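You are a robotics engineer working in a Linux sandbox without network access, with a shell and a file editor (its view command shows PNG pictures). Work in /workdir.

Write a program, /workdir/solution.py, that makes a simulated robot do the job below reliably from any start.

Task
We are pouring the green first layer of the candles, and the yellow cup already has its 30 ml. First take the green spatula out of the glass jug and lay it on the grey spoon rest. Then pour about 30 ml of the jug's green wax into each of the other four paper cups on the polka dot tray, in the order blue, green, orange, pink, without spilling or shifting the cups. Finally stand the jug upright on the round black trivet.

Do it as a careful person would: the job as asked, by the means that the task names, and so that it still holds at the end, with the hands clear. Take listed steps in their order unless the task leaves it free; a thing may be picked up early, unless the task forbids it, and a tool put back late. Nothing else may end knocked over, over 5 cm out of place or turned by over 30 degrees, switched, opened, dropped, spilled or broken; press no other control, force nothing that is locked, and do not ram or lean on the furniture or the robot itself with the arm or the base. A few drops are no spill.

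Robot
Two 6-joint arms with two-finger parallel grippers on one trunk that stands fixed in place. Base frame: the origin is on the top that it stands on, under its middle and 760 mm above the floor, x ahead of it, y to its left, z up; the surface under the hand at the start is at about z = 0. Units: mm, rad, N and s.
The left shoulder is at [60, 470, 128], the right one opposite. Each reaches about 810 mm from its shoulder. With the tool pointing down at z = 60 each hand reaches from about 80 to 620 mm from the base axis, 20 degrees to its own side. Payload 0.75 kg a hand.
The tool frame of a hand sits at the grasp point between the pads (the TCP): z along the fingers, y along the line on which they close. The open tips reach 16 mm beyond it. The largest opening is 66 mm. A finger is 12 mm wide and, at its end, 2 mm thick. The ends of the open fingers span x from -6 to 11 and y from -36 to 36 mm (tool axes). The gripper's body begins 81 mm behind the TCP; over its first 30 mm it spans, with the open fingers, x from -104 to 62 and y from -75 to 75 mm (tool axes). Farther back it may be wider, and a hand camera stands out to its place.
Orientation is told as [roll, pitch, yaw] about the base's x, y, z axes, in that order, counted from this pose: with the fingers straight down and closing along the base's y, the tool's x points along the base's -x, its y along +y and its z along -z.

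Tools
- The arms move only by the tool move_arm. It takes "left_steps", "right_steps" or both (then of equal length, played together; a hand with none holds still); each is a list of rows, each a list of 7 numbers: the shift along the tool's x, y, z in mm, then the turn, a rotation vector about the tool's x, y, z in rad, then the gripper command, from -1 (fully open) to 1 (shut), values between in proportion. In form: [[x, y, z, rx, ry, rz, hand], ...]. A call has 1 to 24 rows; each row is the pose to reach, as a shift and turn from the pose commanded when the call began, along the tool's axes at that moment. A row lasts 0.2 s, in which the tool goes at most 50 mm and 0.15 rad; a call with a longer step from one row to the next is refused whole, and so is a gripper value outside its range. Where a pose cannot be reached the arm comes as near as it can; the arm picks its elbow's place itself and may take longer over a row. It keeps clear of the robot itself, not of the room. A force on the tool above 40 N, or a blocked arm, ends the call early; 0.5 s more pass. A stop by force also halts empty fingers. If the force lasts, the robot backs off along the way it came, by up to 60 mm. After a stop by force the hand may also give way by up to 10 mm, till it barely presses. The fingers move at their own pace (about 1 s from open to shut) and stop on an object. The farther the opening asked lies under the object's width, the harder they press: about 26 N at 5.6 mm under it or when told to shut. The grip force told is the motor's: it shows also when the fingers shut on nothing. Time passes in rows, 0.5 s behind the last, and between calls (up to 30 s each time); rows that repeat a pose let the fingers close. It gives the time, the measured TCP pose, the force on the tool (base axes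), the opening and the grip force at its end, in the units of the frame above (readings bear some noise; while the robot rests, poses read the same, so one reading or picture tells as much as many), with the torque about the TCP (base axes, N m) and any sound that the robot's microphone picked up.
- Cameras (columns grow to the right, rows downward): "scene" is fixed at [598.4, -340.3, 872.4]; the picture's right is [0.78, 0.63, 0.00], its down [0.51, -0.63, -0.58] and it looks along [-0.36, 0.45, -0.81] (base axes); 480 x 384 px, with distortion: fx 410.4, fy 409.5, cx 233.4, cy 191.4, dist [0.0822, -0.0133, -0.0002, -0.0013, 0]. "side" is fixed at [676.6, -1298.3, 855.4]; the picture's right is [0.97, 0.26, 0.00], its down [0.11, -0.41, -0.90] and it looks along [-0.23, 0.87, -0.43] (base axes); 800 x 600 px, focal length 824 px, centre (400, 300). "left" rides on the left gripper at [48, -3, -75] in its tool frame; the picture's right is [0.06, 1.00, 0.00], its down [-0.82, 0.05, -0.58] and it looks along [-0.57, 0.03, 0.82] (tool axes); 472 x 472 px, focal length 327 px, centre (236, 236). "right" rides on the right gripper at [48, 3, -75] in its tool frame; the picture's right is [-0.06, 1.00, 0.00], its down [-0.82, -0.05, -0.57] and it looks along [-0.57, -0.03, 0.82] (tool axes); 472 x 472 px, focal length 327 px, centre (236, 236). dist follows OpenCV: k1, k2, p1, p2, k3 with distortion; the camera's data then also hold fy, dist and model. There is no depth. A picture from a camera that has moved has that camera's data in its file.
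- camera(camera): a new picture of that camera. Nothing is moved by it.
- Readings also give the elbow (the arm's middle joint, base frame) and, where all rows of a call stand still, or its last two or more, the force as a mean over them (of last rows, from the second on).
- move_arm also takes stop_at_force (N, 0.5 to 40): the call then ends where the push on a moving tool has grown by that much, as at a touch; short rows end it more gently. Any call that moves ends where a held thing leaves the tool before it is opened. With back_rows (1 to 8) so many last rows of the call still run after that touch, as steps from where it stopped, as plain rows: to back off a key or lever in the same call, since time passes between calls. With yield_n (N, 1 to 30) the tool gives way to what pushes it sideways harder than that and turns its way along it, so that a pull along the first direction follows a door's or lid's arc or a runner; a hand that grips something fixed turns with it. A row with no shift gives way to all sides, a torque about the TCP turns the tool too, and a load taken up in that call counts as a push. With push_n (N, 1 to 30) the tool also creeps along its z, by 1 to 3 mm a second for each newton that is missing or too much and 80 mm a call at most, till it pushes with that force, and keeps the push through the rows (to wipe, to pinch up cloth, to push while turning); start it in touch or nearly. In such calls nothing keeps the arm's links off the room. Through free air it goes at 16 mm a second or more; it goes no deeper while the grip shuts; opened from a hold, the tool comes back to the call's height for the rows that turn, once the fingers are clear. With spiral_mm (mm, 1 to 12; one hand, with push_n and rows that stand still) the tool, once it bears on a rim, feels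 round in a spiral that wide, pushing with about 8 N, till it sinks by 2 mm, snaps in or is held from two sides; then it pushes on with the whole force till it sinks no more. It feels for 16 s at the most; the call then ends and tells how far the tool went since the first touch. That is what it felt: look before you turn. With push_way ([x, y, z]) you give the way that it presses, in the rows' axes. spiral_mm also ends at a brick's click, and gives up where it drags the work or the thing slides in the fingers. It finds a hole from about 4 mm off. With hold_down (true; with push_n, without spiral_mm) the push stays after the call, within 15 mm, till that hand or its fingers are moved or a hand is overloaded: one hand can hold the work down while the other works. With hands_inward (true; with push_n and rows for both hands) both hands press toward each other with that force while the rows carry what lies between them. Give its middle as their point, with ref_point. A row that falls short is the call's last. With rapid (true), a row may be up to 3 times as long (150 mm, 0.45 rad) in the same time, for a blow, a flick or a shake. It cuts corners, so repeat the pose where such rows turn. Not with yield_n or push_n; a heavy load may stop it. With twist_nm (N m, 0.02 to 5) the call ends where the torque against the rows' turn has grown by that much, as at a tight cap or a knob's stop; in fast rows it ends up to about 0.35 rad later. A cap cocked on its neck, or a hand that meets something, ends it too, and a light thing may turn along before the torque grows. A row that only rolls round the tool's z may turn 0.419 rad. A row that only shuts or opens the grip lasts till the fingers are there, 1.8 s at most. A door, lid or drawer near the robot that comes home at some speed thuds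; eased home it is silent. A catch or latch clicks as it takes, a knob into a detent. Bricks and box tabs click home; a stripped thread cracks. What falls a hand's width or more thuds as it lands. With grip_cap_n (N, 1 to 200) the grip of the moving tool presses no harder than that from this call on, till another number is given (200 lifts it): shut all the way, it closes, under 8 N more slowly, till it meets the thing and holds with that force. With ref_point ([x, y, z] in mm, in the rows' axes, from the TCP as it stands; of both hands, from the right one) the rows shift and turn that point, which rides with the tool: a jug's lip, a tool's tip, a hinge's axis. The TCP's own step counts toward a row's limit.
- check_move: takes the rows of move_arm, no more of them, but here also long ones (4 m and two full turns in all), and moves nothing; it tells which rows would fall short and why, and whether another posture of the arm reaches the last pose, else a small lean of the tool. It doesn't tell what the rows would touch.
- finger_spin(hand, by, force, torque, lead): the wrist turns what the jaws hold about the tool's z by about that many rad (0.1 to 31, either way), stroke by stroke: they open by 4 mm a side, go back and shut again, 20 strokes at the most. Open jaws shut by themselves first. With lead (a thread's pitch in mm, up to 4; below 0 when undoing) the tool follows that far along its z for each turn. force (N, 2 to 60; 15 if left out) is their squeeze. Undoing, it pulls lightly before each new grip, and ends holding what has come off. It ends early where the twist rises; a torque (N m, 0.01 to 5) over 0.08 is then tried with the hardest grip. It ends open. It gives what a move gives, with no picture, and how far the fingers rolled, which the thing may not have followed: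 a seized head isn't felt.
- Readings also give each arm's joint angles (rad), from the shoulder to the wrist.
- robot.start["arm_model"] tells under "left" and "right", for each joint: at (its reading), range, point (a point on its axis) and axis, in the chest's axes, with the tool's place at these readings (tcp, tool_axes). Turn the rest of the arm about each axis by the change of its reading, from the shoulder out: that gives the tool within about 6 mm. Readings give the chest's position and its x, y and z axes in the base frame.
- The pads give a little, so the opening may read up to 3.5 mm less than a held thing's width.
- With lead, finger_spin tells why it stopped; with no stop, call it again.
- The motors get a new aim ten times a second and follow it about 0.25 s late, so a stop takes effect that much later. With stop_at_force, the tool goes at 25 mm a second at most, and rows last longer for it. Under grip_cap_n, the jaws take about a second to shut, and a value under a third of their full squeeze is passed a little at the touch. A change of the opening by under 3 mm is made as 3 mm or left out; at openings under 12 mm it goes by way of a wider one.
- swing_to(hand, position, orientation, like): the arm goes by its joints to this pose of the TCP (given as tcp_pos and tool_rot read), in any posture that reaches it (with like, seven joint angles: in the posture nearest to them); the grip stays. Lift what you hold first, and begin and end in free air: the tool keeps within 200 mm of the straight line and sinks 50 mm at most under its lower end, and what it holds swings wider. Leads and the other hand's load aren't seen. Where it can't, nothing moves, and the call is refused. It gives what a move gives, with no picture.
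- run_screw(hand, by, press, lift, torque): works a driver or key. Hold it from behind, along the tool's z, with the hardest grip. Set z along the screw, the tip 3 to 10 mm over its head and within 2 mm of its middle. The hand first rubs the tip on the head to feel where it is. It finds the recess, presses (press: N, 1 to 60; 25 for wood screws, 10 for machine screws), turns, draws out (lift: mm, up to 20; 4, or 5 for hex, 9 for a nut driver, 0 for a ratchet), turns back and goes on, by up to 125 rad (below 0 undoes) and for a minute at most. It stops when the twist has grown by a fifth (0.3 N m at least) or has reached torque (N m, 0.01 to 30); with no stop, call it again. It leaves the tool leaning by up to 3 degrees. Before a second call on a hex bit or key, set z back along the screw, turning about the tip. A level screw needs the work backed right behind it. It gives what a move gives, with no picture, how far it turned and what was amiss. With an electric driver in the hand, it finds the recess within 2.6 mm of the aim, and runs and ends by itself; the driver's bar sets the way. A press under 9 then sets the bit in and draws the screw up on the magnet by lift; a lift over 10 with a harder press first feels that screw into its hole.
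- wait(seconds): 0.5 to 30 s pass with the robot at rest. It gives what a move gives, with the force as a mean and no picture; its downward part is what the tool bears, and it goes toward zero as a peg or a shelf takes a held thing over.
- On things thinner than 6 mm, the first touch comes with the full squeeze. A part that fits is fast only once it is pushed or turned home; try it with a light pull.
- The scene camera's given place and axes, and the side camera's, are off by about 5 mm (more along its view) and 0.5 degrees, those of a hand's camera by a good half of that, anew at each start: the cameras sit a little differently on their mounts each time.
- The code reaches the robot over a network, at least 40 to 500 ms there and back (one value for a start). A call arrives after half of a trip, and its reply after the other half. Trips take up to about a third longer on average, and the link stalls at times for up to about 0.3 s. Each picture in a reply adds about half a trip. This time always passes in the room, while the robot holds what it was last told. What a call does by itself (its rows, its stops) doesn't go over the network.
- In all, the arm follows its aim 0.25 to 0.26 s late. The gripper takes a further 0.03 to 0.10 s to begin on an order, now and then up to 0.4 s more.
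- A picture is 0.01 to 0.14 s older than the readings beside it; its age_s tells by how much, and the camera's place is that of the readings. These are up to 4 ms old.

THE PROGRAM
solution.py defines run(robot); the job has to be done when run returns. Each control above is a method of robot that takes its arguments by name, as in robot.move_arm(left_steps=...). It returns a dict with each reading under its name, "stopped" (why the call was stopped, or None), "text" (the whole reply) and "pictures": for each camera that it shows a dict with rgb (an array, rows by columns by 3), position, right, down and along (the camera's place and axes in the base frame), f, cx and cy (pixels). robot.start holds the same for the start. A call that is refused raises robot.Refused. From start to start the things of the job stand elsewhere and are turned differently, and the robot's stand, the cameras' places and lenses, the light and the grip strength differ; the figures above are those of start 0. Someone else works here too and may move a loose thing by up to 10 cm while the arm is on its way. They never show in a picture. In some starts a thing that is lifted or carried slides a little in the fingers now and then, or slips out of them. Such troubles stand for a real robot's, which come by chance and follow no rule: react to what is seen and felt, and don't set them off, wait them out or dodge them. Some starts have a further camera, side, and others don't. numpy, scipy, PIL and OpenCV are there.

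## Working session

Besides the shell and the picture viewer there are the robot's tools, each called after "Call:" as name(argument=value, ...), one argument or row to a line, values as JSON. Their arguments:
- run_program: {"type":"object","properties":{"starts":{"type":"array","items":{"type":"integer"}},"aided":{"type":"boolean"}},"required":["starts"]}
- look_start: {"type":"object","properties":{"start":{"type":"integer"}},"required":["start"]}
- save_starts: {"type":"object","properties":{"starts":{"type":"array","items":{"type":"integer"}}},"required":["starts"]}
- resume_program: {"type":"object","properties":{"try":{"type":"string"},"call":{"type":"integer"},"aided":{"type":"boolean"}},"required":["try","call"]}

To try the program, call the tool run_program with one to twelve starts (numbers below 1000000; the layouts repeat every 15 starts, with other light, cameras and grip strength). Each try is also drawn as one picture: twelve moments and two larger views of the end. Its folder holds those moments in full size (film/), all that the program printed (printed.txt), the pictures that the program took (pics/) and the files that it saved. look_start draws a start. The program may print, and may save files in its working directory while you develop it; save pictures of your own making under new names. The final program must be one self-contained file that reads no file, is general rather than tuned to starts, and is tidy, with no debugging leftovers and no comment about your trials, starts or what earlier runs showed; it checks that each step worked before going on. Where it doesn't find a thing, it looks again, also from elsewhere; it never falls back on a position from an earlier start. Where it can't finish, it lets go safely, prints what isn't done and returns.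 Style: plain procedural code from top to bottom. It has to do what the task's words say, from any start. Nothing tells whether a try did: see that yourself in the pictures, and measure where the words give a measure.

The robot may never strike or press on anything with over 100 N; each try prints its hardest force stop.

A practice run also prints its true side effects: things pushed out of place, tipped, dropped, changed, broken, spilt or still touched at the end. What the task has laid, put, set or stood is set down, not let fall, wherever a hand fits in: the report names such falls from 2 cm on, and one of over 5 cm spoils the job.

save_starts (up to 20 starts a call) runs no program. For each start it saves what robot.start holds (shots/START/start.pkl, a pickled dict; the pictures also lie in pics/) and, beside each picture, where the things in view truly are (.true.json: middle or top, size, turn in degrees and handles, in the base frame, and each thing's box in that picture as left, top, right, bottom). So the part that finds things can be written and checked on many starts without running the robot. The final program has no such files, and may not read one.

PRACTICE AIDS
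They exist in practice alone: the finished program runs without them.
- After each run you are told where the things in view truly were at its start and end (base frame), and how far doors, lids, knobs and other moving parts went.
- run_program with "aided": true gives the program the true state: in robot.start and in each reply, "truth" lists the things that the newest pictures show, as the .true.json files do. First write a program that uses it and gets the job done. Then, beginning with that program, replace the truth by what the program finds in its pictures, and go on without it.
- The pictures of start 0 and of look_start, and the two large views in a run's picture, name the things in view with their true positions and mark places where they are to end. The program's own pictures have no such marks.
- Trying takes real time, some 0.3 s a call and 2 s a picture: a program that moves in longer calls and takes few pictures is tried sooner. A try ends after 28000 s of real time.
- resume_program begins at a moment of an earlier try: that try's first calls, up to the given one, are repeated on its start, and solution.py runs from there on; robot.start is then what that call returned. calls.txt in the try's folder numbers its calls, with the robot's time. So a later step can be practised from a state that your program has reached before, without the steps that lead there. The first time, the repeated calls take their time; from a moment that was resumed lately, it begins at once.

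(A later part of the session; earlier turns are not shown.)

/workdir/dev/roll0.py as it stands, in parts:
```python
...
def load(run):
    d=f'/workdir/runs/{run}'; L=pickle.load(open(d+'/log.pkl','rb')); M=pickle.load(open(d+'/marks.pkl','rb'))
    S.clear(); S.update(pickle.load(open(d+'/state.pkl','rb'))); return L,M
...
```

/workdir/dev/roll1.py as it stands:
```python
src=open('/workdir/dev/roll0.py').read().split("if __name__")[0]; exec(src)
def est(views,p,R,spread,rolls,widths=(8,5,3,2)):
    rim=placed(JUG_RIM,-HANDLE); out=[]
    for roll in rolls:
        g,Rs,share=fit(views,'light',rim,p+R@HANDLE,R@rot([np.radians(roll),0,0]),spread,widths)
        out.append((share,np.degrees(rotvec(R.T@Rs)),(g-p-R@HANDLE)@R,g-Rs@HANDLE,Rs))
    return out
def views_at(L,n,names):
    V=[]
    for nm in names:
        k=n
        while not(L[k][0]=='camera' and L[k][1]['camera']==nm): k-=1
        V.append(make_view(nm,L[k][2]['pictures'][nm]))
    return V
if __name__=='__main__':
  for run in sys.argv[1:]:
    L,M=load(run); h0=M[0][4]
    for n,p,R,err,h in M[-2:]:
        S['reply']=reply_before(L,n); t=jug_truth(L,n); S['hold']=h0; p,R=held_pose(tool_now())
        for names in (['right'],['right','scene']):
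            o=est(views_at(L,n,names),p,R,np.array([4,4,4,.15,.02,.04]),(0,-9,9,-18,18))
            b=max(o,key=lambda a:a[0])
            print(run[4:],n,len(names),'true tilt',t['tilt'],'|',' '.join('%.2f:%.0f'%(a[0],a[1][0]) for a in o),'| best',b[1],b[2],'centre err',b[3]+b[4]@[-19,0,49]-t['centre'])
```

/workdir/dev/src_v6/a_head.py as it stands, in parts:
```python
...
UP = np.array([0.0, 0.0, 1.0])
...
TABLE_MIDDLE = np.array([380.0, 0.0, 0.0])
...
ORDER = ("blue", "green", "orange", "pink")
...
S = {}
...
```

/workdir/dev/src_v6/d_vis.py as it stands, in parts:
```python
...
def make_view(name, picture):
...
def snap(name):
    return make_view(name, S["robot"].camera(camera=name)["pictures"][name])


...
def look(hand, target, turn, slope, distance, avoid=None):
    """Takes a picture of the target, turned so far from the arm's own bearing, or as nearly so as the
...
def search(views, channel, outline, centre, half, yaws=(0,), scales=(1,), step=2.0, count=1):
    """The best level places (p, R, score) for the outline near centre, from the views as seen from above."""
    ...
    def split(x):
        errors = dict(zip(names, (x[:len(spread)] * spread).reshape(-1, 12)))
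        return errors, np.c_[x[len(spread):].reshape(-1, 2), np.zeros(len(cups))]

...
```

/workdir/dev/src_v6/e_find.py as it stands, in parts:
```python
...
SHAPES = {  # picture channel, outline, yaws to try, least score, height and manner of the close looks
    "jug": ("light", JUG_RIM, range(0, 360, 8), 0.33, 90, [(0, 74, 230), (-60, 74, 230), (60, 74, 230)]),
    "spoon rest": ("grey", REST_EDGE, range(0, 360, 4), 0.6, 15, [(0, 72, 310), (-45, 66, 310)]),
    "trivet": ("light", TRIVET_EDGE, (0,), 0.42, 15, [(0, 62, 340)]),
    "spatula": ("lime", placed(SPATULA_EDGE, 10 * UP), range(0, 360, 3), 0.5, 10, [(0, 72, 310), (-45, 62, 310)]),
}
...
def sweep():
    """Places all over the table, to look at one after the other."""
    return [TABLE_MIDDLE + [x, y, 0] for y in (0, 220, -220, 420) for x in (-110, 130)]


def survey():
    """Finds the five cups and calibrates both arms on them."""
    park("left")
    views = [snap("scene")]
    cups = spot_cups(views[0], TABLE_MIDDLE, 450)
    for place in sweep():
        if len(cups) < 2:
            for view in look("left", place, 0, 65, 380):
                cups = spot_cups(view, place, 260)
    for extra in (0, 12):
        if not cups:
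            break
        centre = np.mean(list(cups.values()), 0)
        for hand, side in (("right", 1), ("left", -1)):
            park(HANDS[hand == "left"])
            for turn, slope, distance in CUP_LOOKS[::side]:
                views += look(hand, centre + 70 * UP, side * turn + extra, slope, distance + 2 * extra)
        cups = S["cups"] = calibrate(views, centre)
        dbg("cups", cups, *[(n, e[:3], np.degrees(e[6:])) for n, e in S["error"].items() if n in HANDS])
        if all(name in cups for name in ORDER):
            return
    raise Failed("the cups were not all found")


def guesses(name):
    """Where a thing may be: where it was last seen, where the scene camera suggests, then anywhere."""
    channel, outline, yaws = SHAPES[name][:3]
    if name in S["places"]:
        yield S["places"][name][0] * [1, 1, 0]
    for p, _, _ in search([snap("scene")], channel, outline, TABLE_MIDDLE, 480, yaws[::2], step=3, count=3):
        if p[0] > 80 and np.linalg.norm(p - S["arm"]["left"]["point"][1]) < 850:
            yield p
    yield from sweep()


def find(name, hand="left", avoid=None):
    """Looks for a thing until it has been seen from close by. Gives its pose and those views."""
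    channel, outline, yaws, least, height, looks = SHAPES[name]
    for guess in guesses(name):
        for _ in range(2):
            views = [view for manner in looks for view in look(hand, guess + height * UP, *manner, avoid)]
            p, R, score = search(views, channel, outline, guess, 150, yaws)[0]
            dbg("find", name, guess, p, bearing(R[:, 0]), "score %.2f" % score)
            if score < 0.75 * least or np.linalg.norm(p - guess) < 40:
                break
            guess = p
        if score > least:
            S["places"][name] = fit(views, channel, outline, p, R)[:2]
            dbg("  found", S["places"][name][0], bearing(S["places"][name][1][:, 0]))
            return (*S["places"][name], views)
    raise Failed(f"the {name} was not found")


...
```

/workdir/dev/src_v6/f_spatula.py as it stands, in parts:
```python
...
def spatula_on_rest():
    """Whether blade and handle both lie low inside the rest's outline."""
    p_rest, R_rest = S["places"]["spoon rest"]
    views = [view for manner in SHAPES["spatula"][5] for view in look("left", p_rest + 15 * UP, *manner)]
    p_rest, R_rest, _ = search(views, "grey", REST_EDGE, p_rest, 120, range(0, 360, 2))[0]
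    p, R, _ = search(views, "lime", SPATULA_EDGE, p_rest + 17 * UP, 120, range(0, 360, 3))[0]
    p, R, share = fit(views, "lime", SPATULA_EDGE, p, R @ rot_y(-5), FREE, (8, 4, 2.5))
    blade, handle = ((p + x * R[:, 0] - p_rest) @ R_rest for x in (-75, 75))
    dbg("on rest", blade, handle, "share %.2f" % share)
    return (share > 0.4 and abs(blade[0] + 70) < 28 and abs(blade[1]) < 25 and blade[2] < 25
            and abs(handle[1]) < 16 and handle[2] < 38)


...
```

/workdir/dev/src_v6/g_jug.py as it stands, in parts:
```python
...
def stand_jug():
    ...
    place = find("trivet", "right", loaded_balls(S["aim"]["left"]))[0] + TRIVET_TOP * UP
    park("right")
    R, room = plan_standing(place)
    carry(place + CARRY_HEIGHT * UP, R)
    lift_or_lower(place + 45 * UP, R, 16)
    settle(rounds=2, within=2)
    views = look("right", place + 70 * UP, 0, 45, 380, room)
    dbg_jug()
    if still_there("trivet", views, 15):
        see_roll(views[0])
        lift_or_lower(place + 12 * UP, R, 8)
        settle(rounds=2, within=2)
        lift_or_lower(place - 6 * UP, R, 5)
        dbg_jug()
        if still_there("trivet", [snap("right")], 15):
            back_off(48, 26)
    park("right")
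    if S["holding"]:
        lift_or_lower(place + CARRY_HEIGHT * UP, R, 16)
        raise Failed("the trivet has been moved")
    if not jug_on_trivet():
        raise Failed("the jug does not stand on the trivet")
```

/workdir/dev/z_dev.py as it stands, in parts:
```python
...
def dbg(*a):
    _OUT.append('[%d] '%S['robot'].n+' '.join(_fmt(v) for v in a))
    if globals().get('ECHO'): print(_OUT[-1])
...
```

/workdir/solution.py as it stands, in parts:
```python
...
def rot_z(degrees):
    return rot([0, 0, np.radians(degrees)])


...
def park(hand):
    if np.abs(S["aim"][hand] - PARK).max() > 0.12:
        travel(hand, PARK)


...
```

```bash
cd /workdir && for s in 33334 120404 31000; do echo == $s; grep -E 'find |FAILED|found|spatula in jug|see roll|standing|still there' runs/028_start$s/dbg.txt | tr -s ' ' | cut -c1-100; done
```

```text
== 33334
[30] find spoon rest [329. -75. 0.] [195. -55. 0.] 80.0 score 0.42
[34] find spoon rest [251. 264. 0.] [253. 270. 0.] 92.0 score 0.78
[34] found [252.7 270.8 0. ] 89.7
[42] find jug [200. 258. 0.] [252. 144. 0.] 24.0 score 0.16
[49] find jug [221. 141. 0.] [311. -7. 0.] -16.0 score 0.17
[55] find jug [270. 0. 0.] [254. -44. 0.] -56.0 score 0.14
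[61] find jug [510. 0. 0.] [528. 88. 0.] -144.0 score 0.18
[68] find jug [270. 220. 0.] [418. 114. 0.] -40.0 score 0.18
[74] find jug [510. 220. 0.] [426. 152. 0.] 136.0 score 0.24
[74] find jug [ 270. -220. 0.] [ 120. -370. 0.] 0.0 score 0.00
[74] find jug [ 510. -220. 0.] [ 360. -370. 0.] 0.0 score 0.00
[81] find jug [270. 420. 0.] [320. 282. 0.] -72.0 score 0.21
[88] find jug [510. 420. 0.] [652. 278. 0.] -128.0 score 0.25
[94] find jug [652. 278. 0.] [656. 218. 0.] 136.0 score 0.18
[94] FAILED move_spatula () the jug was not found
[98] find spoon rest [252.7 270.8 0. ] [252.7 270.8 0. ] 92.0 score 0.78
[98] found [252.6 271. 0. ] 89.9
[106] find jug [200. 258. 0.] [252. 144. 0.] 24.0 score 0.17
[112] find jug [572. 294. 0.] [554. 162. 0.] -176.0 score 0.21
[118] find jug [270. 0. 0.] [254. -44. 0.] -56.0 score 0.14
[124] find jug [510. 0. 0.] [528. 88. 0.] -144.0 score 0.18
[131] find jug [270. 220. 0.] [416. 114. 0.] -40.0 score 0.18
[137] find jug [510. 220. 0.] [426. 152. 0.] 136.0 score 0.24
[137] find jug [ 270. -220. 0.] [ 120. -370. 0.] 0.0 score 0.00
[137] find jug [ 510. -220. 0.] [ 360. -370. 0.] 0.0 score 0.00
[144] find jug [270. 420. 0.] [322. 280. 0.] -72.0 score 0.21
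[151] find jug [510. 420. 0.] [652. 298. 0.] -112.0 score 0.24
[151] FAILED move_spatula () the jug was not found
[155] find spoon rest [252.6 271. 0. ] [252.6 271. 0. ] 92.0 score 0.78
[155] found [252.8 271.1 0. ] 89.8
[163] find jug [200. 258. 0.] [252. 144. 0.] 24.0 score 0.18
[170] find jug [224. 141. 0.] [374. 59. 0.] 40.0 score 0.19
[176] find jug [270. 0. 0.] [254. -44. 0.] -56.0 score 0.13
[182] find jug [510. 0. 0.] [440. 54. 0.] 40.0 score 0.18
[189] find jug [270. 220. 0.] [418. 116. 0.] -40.0 score 0.18
[195] find jug [510. 220. 0.] [426. 152. 0.] 136.0 score 0.25
[195] find jug [ 270. -220. 0.] [ 120. -370. 0.] 0.0 score 0.00
[195] find jug [ 510. -220. 0.] [ 360. -370. 0.] 0.0 score 0.00
[202] find jug [270. 420. 0.] [322. 280. 0.] -72.0 score 0.22
[209] find jug [510. 420. 0.] [652. 278. 0.] -128.0 score 0.24
[209] FAILED move_spatula () the jug was not found
[213] find spoon rest [252.8 271.1 0. ] [252.8 271.1 0. ] 92.0 score 0.79
[213] found [252.5 271.5 0. ] 89.6
[221] find jug [200. 258. 0.] [252. 144. 0.] 24.0 score 0.19
[227] find jug [476. 81. 0.] [426. 153. 0.] -128.0 score 0.37
[234] find jug [426. 153. 0.] [426. 151. 0.] -136.0 score 0.47
[234] found [425.1 152.4 0. ] -132.4
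[236] spatula in jug [438.6 192.1 94. ] [16. 51. 84.5] share 0.78
[258] still there spoon rest [ -4. -10.2 -0. ] turn -0.5 share 0.59
[283] find jug [425.1 152.4 0. ] [427.1 152.4 0. ] -136.0 score 0.49
[283] found [425.7 152.6 0. ] -132.8
[287] still there jug [-3.6 1.2 0. ] turn -9.6 share 0.56
[292] still there jug [-3.1 -0.2 -0. ] turn 3.2 share 0.56
[486] find trivet [740. 180. 0.] [742. 222. 0.] 0.0 score 0.32
[486] find trivet [742. 222. 0.] [592. 72. 0.] 0.0 score 0.00
[488] find trivet [270. 0. 0.] [308. 74. 0.] 0.0 score 0.29
[490] find trivet [510. 0. 0.] [564. 32. 0.] 0.0 score 0.67
[492] find trivet [564. 32. 0.] [572. 42. 0.] 0.0 score 0.69
[492] found [571.2 40.8 0. ] -0.2
[499] still there trivet [-4.4 -3.7 0. ] turn -0.2 share 0.50
[499] see roll [-0.8 -0.8 -1.5] [-2.2 3.5 3.2] share 0.72
[503] still there trivet [-5. -4.5 0. ] turn -0.1 share 0.57
[518] standing [ 0.6 -2.4 -1.2] 0.7 8.8 score - share 0.65
== 120404
[29] find spoon rest [338. -72. 0.] [202. -56. 0.] 84.0 score 0.39
[33] find spoon rest [270. 0. 0.] [202. -54. 0.] 84.0 score 0.40
[37] find spoon rest [510. 0. 0.] [522. 26. 0.] 168.0 score 0.36
[41] find spoon rest [270. 220. 0.] [256. 270. 0.] 92.0 score 0.69
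[45] find spoon rest [256. 270. 0.] [256. 272. 0.] 92.0 score 0.79
[45] found [256. 273.9 0. ] 89.7
[53] find jug [215. 258. 0.] [311. 112. 0.] 112.0 score 0.14
[60] find jug [431. 159. 0.] [431. 157. 0.] -128.0 score 0.40
[60] found [431.3 157.4 0. ] -131.1
[62] spatula in jug [443.7 197.1 95.7] [14.9 51.2 84.6] share 0.78
[83] still there spoon rest [ -4.7 -10.5 -0. ] turn 0.3 share 0.58
[108] find jug [431.3 157.4 0. ] [431.3 157.4 0. ] -128.0 score 0.44
[108] found [431.4 157.3 0. ] -131.1
[112] still there jug [-4.1 1. 0. ] turn -11.8 share 0.59
[116] still there jug [-3.8 1.2 -0. ] turn 2.4 share 0.53
[304] find trivet [746. 192. 0.] [746. 82. 0.] 0.0 score 0.32
[306] find trivet [746. 82. 0.] [748. 82. 0.] 0.0 score 0.33
[308] find trivet [533. 66. 0.] [573. 42. 0.] 0.0 score 0.66
[310] find trivet [573. 42. 0.] [573. 42. 0.] 0.0 score 0.67
[310] found [573.5 44.1 -0. ] -4.7
[316] still there trivet [0.1 0.8 0. ] turn 0.1 share 0.53
[316] see roll [-0. -0.5 -0.3] [-0.6 -1.7 1.1] share 0.79
[320] still there trivet [0.2 0.8 0. ] turn 0.1 share 0.57
[335] standing [ 6. -2. -0.4] 0.2 -6.2 score - share 0.59
== 31000
[30] find spoon rest [749. 75. 0.] [757. -45. 0.] -76.0 score 0.37
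[34] find spoon rest [270. 0. 0.] [340. -66. 0.] 132.0 score 0.40
[38] find spoon rest [510. 0. 0.] [532. 102. 0.] -88.0 score 0.38
[42] find spoon rest [270. 220. 0.] [268. 268. 0.] 92.0 score 0.73
[46] find spoon rest [268. 268. 0.] [270. 268. 0.] 92.0 score 0.78
[46] found [268.2 271.4 0. ] 89.7
[51] find jug [ 194. -153. 0.] [ 112. -279. 0.] 8.0 score 0.25
[51] find jug [ 112. -279. 0.] [ -38. -429. 0.] 0.0 score 0.00
[57] find jug [677. 135. 0.] [553. 97. 0.] 96.0 score 0.22
[63] find jug [437. 150. 0.] [443. 154. 0.] -136.0 score 0.40
[63] found [442. 154.7 0. ] -132.1
[65] spatula in jug [453.9 194.1 95. ] [14.8 51.4 84.5] share 0.77
[86] still there spoon rest [-2.2 -8.3 -0. ] turn -0.2 share 0.67
[107] find jug [442. 154.7 0. ] [442. 154.7 0. ] -128.0 score 0.41
[107] found [442.4 154.9 0. ] -130.9
[111] still there jug [-2.6 -2.2 -0. ] turn 1.1 share 0.53
[114] still there jug [-2.2 -2.2 -0. ] turn 0.8 share 0.53
[310] find trivet [581. 39. 0.] [591. 41. 0.] 0.0 score 0.66
[310] found [588.9 40.4 0. ] -0.6
[317] still there trivet [-0.8 0. 0. ] turn 0.0 share 0.48
[317] see roll [ 0.8 -0.5 -1.8] [0.9 2.3 1.3] share 0.74
[322] still there trivet [-5.5 -3.8 0. ] turn -0.1 share 0.61
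[337] standing [0.5 2.5 0.9] 0.5 -7.6 score - share 0.65
```

```bash
cd /workdir && cat > dev/g1.py <<'E'
src=open('/workdir/dev/roll1.py').read().split("if __name__=='__main__':\n  for run")[0]; exec(src)
import re
def survey_views(run,L):
    n0=int(re.search(r'\[(\d+)\] cups',open(f'/workdir/runs/{run}/dbg.txt').read()).group(1)); V=[]
    for n in range(1,n0+1):
        nm,k,rep=L[n]
        if nm=='camera': V.append(make_view(k['camera'],rep['pictures'][k['camera']]))
        else: S['reply']=rep
    return V
TRUE={'jug':(435,157),'spoon rest':(260,270),'trivet':(580,40)}
def rank(V,name,count=6):
    channel,outline,yaws=SHAPES[name][:3]
    f=search(V,channel,outline,TABLE_MIDDLE,480,yaws[::2],step=3,count=count)
    f=[x for x in f if x[0][0]>80 and np.linalg.norm(x[0]-S['arm']['left']['point'][1])<850]
    hit=[i for i,x in enumerate(f) if np.linalg.norm(x[0][:2]-TRUE[name])<40]
    other=max([x[2] for i,x in enumerate(f) if i not in hit]+[0])
    return '%d(%.2f/%.2f)'%(hit[0],f[hit[0]][2],other) if hit else '-(    /%.2f)'%other
if __name__=='__main__':
  for d in sorted(sum([glob.glob(f'/workdir/runs/{a}_*') for a in sys.argv[1:]],[])):
    run=d.split('/')[-1]; L,M=load(run); V=survey_views(run,L); t=time.time()
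    print('%7s'%run[9:],len(V),'|',*[rank(V,n) for n in TRUE],'| scene',*[rank(V[:1],n)[0] for n in TRUE],'%.1fs'%(time.time()-t))
E
python dev/g1.py 028 021 018
```

```text
    101 11 | 0(0.23/0.15) 0(0.80/0.41) 0(0.67/0.32) | scene 0 0 0 3.4s
    102 11 | 0(0.20/0.00) 0(0.78/0.37) 0(0.60/0.34) | scene 0 0 0 3.3s
    103 11 | 0(0.22/0.00) 0(0.75/0.43) 0(0.55/0.34) | scene 0 0 0 2.1s
    104 11 | 0(0.22/0.18) 0(0.73/0.00) 0(0.60/0.35) | scene 0 0 0 2.1s
    105 11 | 0(0.27/0.14) 0(0.80/0.00) 0(0.61/0.33) | scene 0 0 0 2.1s
    106 11 | 0(0.26/0.00) 0(0.80/0.38) 0(0.62/0.33) | scene 0 0 0 2.1s
    107 11 | 0(0.27/0.19) 0(0.77/0.00) 0(0.65/0.35) | scene 0 0 0 2.2s
    108 11 | 0(0.20/0.15) 0(0.72/0.00) 0(0.58/0.34) | scene 0 0 0 2.0s
    112 11 | 0(0.23/0.18) 0(0.81/0.00) 0(0.57/0.34) | scene 1 0 0 2.2s
    115 11 | 0(0.20/0.18) 0(0.75/0.40) 0(0.59/0.35) | scene 0 0 0 2.3s
     23 11 | 0(0.25/0.00) 0(0.82/0.44) 0(0.60/0.33) | scene 0 0 0 3.4s
     28 11 | 0(0.19/0.15) 0(0.70/0.46) 0(0.59/0.31) | scene 4 2 0 3.4s
   2001 11 | 0(0.27/0.18) 0(0.76/0.42) 0(0.67/0.00) | scene 0 0 0 2.9s
   2002 11 | 0(0.24/0.00) 0(0.78/0.42) 0(0.61/0.34) | scene 0 0 0 2.1s
   2003 11 | 0(0.29/0.16) 0(0.82/0.46) 0(0.66/0.00) | scene 0 0 0 2.0s
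   2004 11 | 0(0.25/0.00) 0(0.78/0.43) 0(0.59/0.00) | scene 0 0 0 2.0s
   2005 11 | 0(0.17/0.16) 0(0.72/0.42) 0(0.64/0.35) | scene - 0 0 2.1s
   2006 11 | 0(0.21/0.15) 0(0.81/0.43) 0(0.63/0.00) | scene 0 0 0 2.6s
   2007 11 | 0(0.19/0.00) 0(0.78/0.39) 0(0.62/0.35) | scene 0 0 0 2.6s
   2008 11 | 0(0.25/0.00) 0(0.82/0.46) 0(0.61/0.32) | scene 0 0 0 2.6s
   2009 11 | 0(0.22/0.00) 0(0.75/0.00) 0(0.62/0.34) | scene 0 0 0 2.4s
   2010 11 | 0(0.24/0.00) 0(0.79/0.00) 0(0.61/0.00) | scene 0 0 0 2.5s
   2011 11 | 0(0.24/0.18) 0(0.75/0.39) 0(0.62/0.00) | scene 0 0 0 2.4s
   2012 11 | 0(0.22/0.00) 0(0.71/0.39) 0(0.65/0.32) | scene - 0 0 2.0s
 120404 11 | 0(0.26/0.16) 0(0.71/0.43) 0(0.60/0.00) | scene - 0 0 2.0s
  31000 11 | 0(0.22/0.15) 0(0.72/0.42) 0(0.66/0.32) | scene 1 0 0 2.0s
  33334 11 | 0(0.22/0.00) 0(0.71/0.40) 0(0.63/0.33) | scene - 1 0 2.0s
```

```bash
cd /workdir && python - <<'E'
import glob,re,collections
d=collections.defaultdict(list); f=collections.defaultdict(list)
T={'jug':(435,157),'spoon rest':(260,270),'trivet':(580,40)}
for fn in glob.glob('runs/0[12][1478]_*/dbg.txt'):
    if fn[5:8] not in('018','021','024','028'): continue
    for l in open(fn):
        m=re.match(r'\[\d+\] find (jug|spoon rest|trivet) \[(.*?)\] \[(.*?)\] \S+ score (\S+)',l)
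        if m:
            g=[float(x) for x in m.group(2).split()]; p=[float(x) for x in m.group(3).split()]; t=T[m.group(1)]
            near=abs(p[0]-t[0])+abs(p[1]-t[1])<35
            if near and abs(p[0]-g[0])+abs(p[1]-g[1])<50: d[m.group(1)].append(float(m.group(4)))
            elif not near and '2009' not in fn: f[m.group(1)].append(float(m.group(4)))
for k in d: print(k,'true',sorted(d[k])[:5],len(d[k]),'false',sorted(f[k])[-4:])
def sub(f,a,b,n=1):
    t=open(f).read(); assert t.count(a)==n,(f,a,t.count(a)); open(f,'w').write(t.replace(a,b))
t=open('src/e_find.py').read()
old=t[t.index('def guesses(name):'):t.index('def find(')]
sub('src/e_find.py',old,'''def guesses(name, hand, avoid):
    """Where a thing may be: where it was last seen or glimpsed, where wider looks around there and then
    all over the table suggest, and at last anywhere."""
    known = [S["places"][name][0] * [1, 1, 0]] if name in S["places"] else S["glimpses"].get(name, [])
    yield from known[:1]
    for targets in (product(known[:1], (0, -35, -70, 70, 35)), product(sweep(), (0, -40))):
        views = [view for place, turn in targets for view in look(hand, place + 60 * UP, turn, 64, 360, avoid)]
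        yield from likely(name, views + [snap("scene")])
    yield from known[1:] + sweep()


''')
sub('src/e_find.py','def survey():','''def likely(name, views):
    """The three places within reach where the views, taken together, best suggest a thing."""
    channel, outline, yaws = SHAPES[name][:3]
    found = search(views, channel, outline, TABLE_MIDDLE, 480, yaws[::2], count=10)
    return [p for p, _, _ in found if p[0] > 80 and np.linalg.norm(p - S["arm"]["left"]["point"][1]) < 850][:3]


def survey():''')
sub('src/e_find.py','''        if all(name in cups for name in ORDER):
''','''        if all(name in cups for name in ORDER):
            S["glimpses"] = {name: likely(name, views) for name in ("jug", "spoon rest", "trivet")}
            dbg("glimpses", S["glimpses"])
''')
sub('src/e_find.py','''"""Finds the five cups and calibrates both arms on them."""''','''"""Finds the five cups, calibrates both arms on them, and notes where the other things seem to be."""''')
sub('src/e_find.py','in guesses(name):','in guesses(name, hand, avoid):')
sub('src/e_find.py','if score < 0.75 * least or','if score < 0.6 * least or')
E
sed -i 's/yaws\[::2\],step=3,count=count/yaws[::2],count=10/' dev/g1.py; python dev/g1.py 028 | cut -c1-100;  grep -E '\] cups' runs/028_start33334/dbg.txt runs/021_start2005/dbg.txt | cut -c1-50
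```

```text
spoon rest true [0.77, 0.77, 0.77, 0.78, 0.78] 35 false [0.39, 0.4, 0.4, 0.42]
jug true [0.36, 0.38, 0.39, 0.4, 0.4] 63 false [0.25, 0.25, 0.54, 0.65]
trivet true [0.65, 0.65, 0.66, 0.66, 0.66] 32 false [0.29, 0.32, 0.32, 0.33]
 120404 11 | 0(0.31/0.14) 0(0.66/0.38) 0(0.57/0.26) | scene 2 0 0 4.2s
  31000 11 | 0(0.25/0.15) 0(0.67/0.37) 0(0.61/0.27) | scene 1 0 0 4.0s
  33334 11 | 0(0.26/0.13) 0(0.67/0.35) 0(0.58/0.27) | scene 2 1 0 4.1s
runs/028_start33334/dbg.txt:[25] cups blue:[320.5 
runs/021_start2005/dbg.txt:[25] cups blue:[335.4 -
```

```bash
cd /workdir && sed -i 's/range(0, 360, 8), 0.33, 90/range(0, 360, 8), 0.31, 90/' src/e_find.py && cat > dev/z_find.py <<'E'
def move_spatula():
    true={k:v[0] for k,v in S['glimpses'].items()}; L=S['robot']
    for name,hand,offs in (('jug','left',[(100,a) for a in range(0,360,60)]+[(400,250)]),('spoon rest','left',[(100,a) for a in (30,150,270)]),('trivet','right',[(100,a) for a in (60,180,300)])):
        o=[]; park('left'); park('right')
        for d,a in offs:
            S['places'].pop(name,None); S['glimpses'][name]=[true[name]+rot_z(a)@[d,0,0]]; t=S['reply']['t']
            try: p=find(name,hand)[0]; o.append('%d@%d: %.0fmm %.0fs'%(d,a,np.linalg.norm(p-true[name]),S['reply']['t']-t))
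            except Failed: o.append('%d@%d: FAILED'%(d,a))
        print(name,np.round(true[name]),' | '.join(o))
    raise SystemExit
E
dev/build.sh 028_start33334 25 && cat dev/z_find.py >> solution.py
```

```text
1360 solution.py
```

Call:
resume_program(
  try="028_start33334",
  call=25,
)

```text
start 33334: the program ran to its end; ended at 334 s after 141 calls; force stops 0; side effects: none; picture: runs/029_start33334/film.png
truly, at the start (base frame, mm): silicone spatula middle [447.0, 195.0, 94.0], turned 73.0 degrees; spoon rest middle [260.0, 270.0, 15.0], turned -90.0 degrees; glass measuring jug middle [448.0, 171.0, 49.0], turned -132.0 degrees; wicked paper cup middle [333.0, -59.0, 44.0], turned 35.0 degrees; wicked paper cup middle [246.0, -58.0, 44.0], turned -50.0 degrees; wicked paper cup middle [282.0, 57.0, 44.0], turned 34.0 degrees; wicked paper cup middle [391.0, 28.0, 44.0], turned 20.0 degrees; trivet top [580.0, 40.0, 18.0], turned -90.0 degrees; candle wick middle [348.0, -32.0, 80.0]; candle wick middle [347.0, -146.0, 82.0]; candle wick middle [218.0, -66.0, 68.0]; candle wick middle [385.0, -8.0, 77.0]; candle wick middle [309.0, 45.0, 76.0]; wicked paper cup middle [317.0, -149.0, 44.0], turned -65.0 degrees; polka dot tray middle [303.0, -29.0, 20.0], turned -112.0 degrees; craft stick middle [332.0, 415.0, 1.0], turned -66.0 degrees
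truly, at the end (base frame, mm): silicone spatula middle [447.0, 195.0, 94.0], turned 73.0 degrees; spoon rest middle [260.0, 270.0, 15.0], turned -90.0 degrees; glass measuring jug middle [448.0, 171.0, 49.0], turned -132.0 degrees; wicked paper cup middle [333.0, -59.0, 44.0], turned 35.0 degrees; wicked paper cup middle [246.0, -58.0, 44.0], turned -50.0 degrees; wicked paper cup middle [282.0, 57.0, 44.0], turned 34.0 degrees; wicked paper cup middle [391.0, 28.0, 44.0], turned 20.0 degrees; trivet top [580.0, 40.0, 18.0], turned -90.0 degrees; candle wick middle [385.0, -8.0, 77.0]; candle wick middle [347.0, -146.0, 82.0]; candle wick middle [348.0, -32.0, 80.0]; wicked paper cup middle [317.0, -149.0, 44.0], turned -65.0 degrees; candle wick middle [309.0, 45.0, 76.0]; polka dot tray middle [303.0, -29.0, 20.0], turned -112.0 degrees; trivet middle [580.0, 40.0, 9.0], turned -90.0 degrees; candle wick middle [218.0, -66.0, 68.0]
truly, parts that move: left hot plate heat dial turns from 210 (shut) to 0 (open) degrees: 210 at the start, 210 to 210 on the way, 210 at the end
jug [424. 152.   0.] 100@0: 1mm 28s | 100@60: 1mm 36s | 100@120: 2mm 29s | 100@180: 1mm 35s | 100@240: 1mm 30s | 100@300: 1mm 29s | 400@250: 1mm 38s
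spoon rest [252. 264.   0.] 100@30: 7mm 11s | 100@150: 8mm 13s | 100@270: 7mm 12s
trivet [564.  36.   0.] 100@60: 7mm 5s | 100@180: 9mm 3s | 100@300: 8mm 3s
```

```bash
cd /workdir && cat > dev/marg.py <<'E'
import glob,re,collections,sys,numpy as np
d=collections.defaultdict(list)
V=lambda s:np.array([float(x) for x in s.split()])
for fn in sum([glob.glob(f'/workdir/runs/{a}_*/dbg.txt') for a in sys.argv[1:]],[]):
    if '018_start115' in fn: continue
    for l in open(fn):
        m=re.search(r'(still there [a-z ]+?|at spatula|see cup|standing|spatula in hand) \[(.*?)\].*share (\S+)',l)
        if m:
            d[m.group(1)+' share'].append(float(m.group(3))); d[m.group(1)+' shift'].append(np.linalg.norm(V(m.group(2))))
            if 'rest' in l: d['rest turn'].append(abs(float(re.search(r'turn (\S+)',l).group(1))))
            if 'standing' in l: d['standing z'].append(abs(V(m.group(2))[2])); d['standing tilt'].append(float(l.split(']')[2].split()[0]))
        m=re.search(r'(spatula in jug|see roll).*share (\S+)',l)
        if m: d[m.group(1)+' share'].append(float(m.group(2)))
        m=re.search(r'on rest \[(.*?)\] \[(.*?)\].*share (\S+)',l)
        if m:
            b,h=V(m.group(1)),V(m.group(2))
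            for k,v in (('blade x',abs(b[0]+70)),('blade y',abs(b[1])),('blade z',b[2]),('handle y',abs(h[1])),('handle z',h[2]),('on rest share',float(m.group(3)))): d[k].append(v)
        m=re.search(r'gripped (\S+)',l)
        if m and float(m.group(1))<14: d['jug grip'].append(float(m.group(1)))
for k,v in d.items(): v=np.sort(v); print('%-30s n=%4d'%(k,len(v)),np.round(v[:3],2),np.round(v[-3:],2))
E
python dev/marg.py 018 021 024 028
```

```text
spatula in jug share           n=  31 [0.76 0.77 0.77] [0.84 0.84 0.85]
still there spoon rest share   n=  31 [0.54 0.55 0.55] [0.69 0.69 0.71]
still there spoon rest shift   n=  31 [7.2  7.21 7.84] [11.68 12.08 13.09]
rest turn                      n=  31 [0. 0. 0.] [0.4 0.5 0.7]
spatula in hand share          n=  31 [0.58 0.59 0.59] [1. 1. 1.]
spatula in hand shift          n=  31 [2.21 2.97 3.98] [10.7  10.75 11.17]
blade x                        n=  31 [0.1 0.1 0.4] [3.6 3.7 4.2]
blade y                        n=  31 [0.2 0.6 0.6] [6.4 6.9 7.8]
blade z                        n=  31 [16.1 16.5 16.9] [21.4 21.4 22. ]
handle y                       n=  31 [0.2 0.6 1.1] [7.6 7.7 8.2]
handle z                       n=  31 [13.1 14.3 14.6] [19.6 19.8 19.9]
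on rest share                  n=  31 [0.96 0.96 0.97] [1. 1. 1.]
still there jug share          n=  51 [0.41 0.44 0.45] [0.59 0.59 0.6 ]
still there jug shift          n=  51 [1.03 1.28 1.28] [5.75 6.31 6.44]
jug grip                       n=  31 [9.2 9.4 9.4] [10.8 11.  11.8]
see cup share                  n=2291 [0.92 0.92 0.92] [1. 1. 1.]
see cup shift                  n=2291 [0. 0. 0.] [2.72 3.26 3.75]
still there trivet share       n=  62 [0.43 0.44 0.45] [0.63 0.66 0.69]
still there trivet shift       n=  62 [0.1  0.22 0.32] [14.09 14.43 14.43]
standing share                 n=  34 [0.45 0.46 0.46] [0.67 0.67 0.7 ]
standing shift                 n=  34 [1.05 1.9  1.91] [32.23 32.36 32.44]
standing z                     n=  34 [0.  0.2 0.3] [1.8 1.9 3.2]
standing tilt                  n=  34 [0.1 0.2 0.4] [2.7 2.8 3.1]
at spatula share               n=  20 [0.91 0.91 0.92] [0.96 0.98 0.98]
at spatula shift               n=  20 [1.63 1.91 2.02] [3.11 3.3  3.74]
see roll share                 n=   3 [0.72 0.74 0.79] [0.72 0.74 0.79]
```

```bash
cd /workdir && sed -i 's/still_there("trivet", views, 15)/still_there("trivet", views, 20)/; s/still_there("trivet", \[snap("right")\], 15)/still_there("trivet", [snap("right")], 20)/' src/g_jug.py && sed -i 's/and blade\[2\] < 25/and blade[2] < 28/' src/f_spatula.py && cat > dev/lint.py <<'E'
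import ast
src=open('/workdir/solution.py').read(); tree=ast.parse(src)
names=[n.id for n in ast.walk(tree) if isinstance(n,ast.Name) and isinstance(n.ctx,ast.Load)]
for n in tree.body:
    if isinstance(n,ast.FunctionDef):
        if n.name not in names and n.name!='run': print('unused function',n.name)
        st={x.id for x in ast.walk(n) if isinstance(x,ast.Name) and isinstance(x.ctx,ast.Store)}|{a.arg for a in n.args.args}
        ld={x.id for x in ast.walk(n) if isinstance(x,ast.Name) and isinstance(x.ctx,ast.Load)}
        if st-ld-{'_'}: print(n.name,'unused',st-ld-{'_'})
    if isinstance(n,ast.Assign):
        for x in ast.walk(n):
            if isinstance(x,ast.Name) and isinstance(x.ctx,ast.Store) and x.id not in names: print('unused const',x.id)
print('longest',max(map(len,src.split('\n'))), 'dbg' in src, 'open(' in src, 'truth' in src)
E
dev/build.sh final && python dev/lint.py && diff dev/final_027.py solution.py | grep -c '^[<>]'; grep -n 'still_there("trivet"' solution.py; md5sum solution.py
```

```text
1274 solution.py
longest 120 False False False
40
1216:    if still_there("trivet", views, 20):
1221:        if still_there("trivet", [snap("right")], 20):
cf892469ccf71b7a24a372535f33dfce  solution.py
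```

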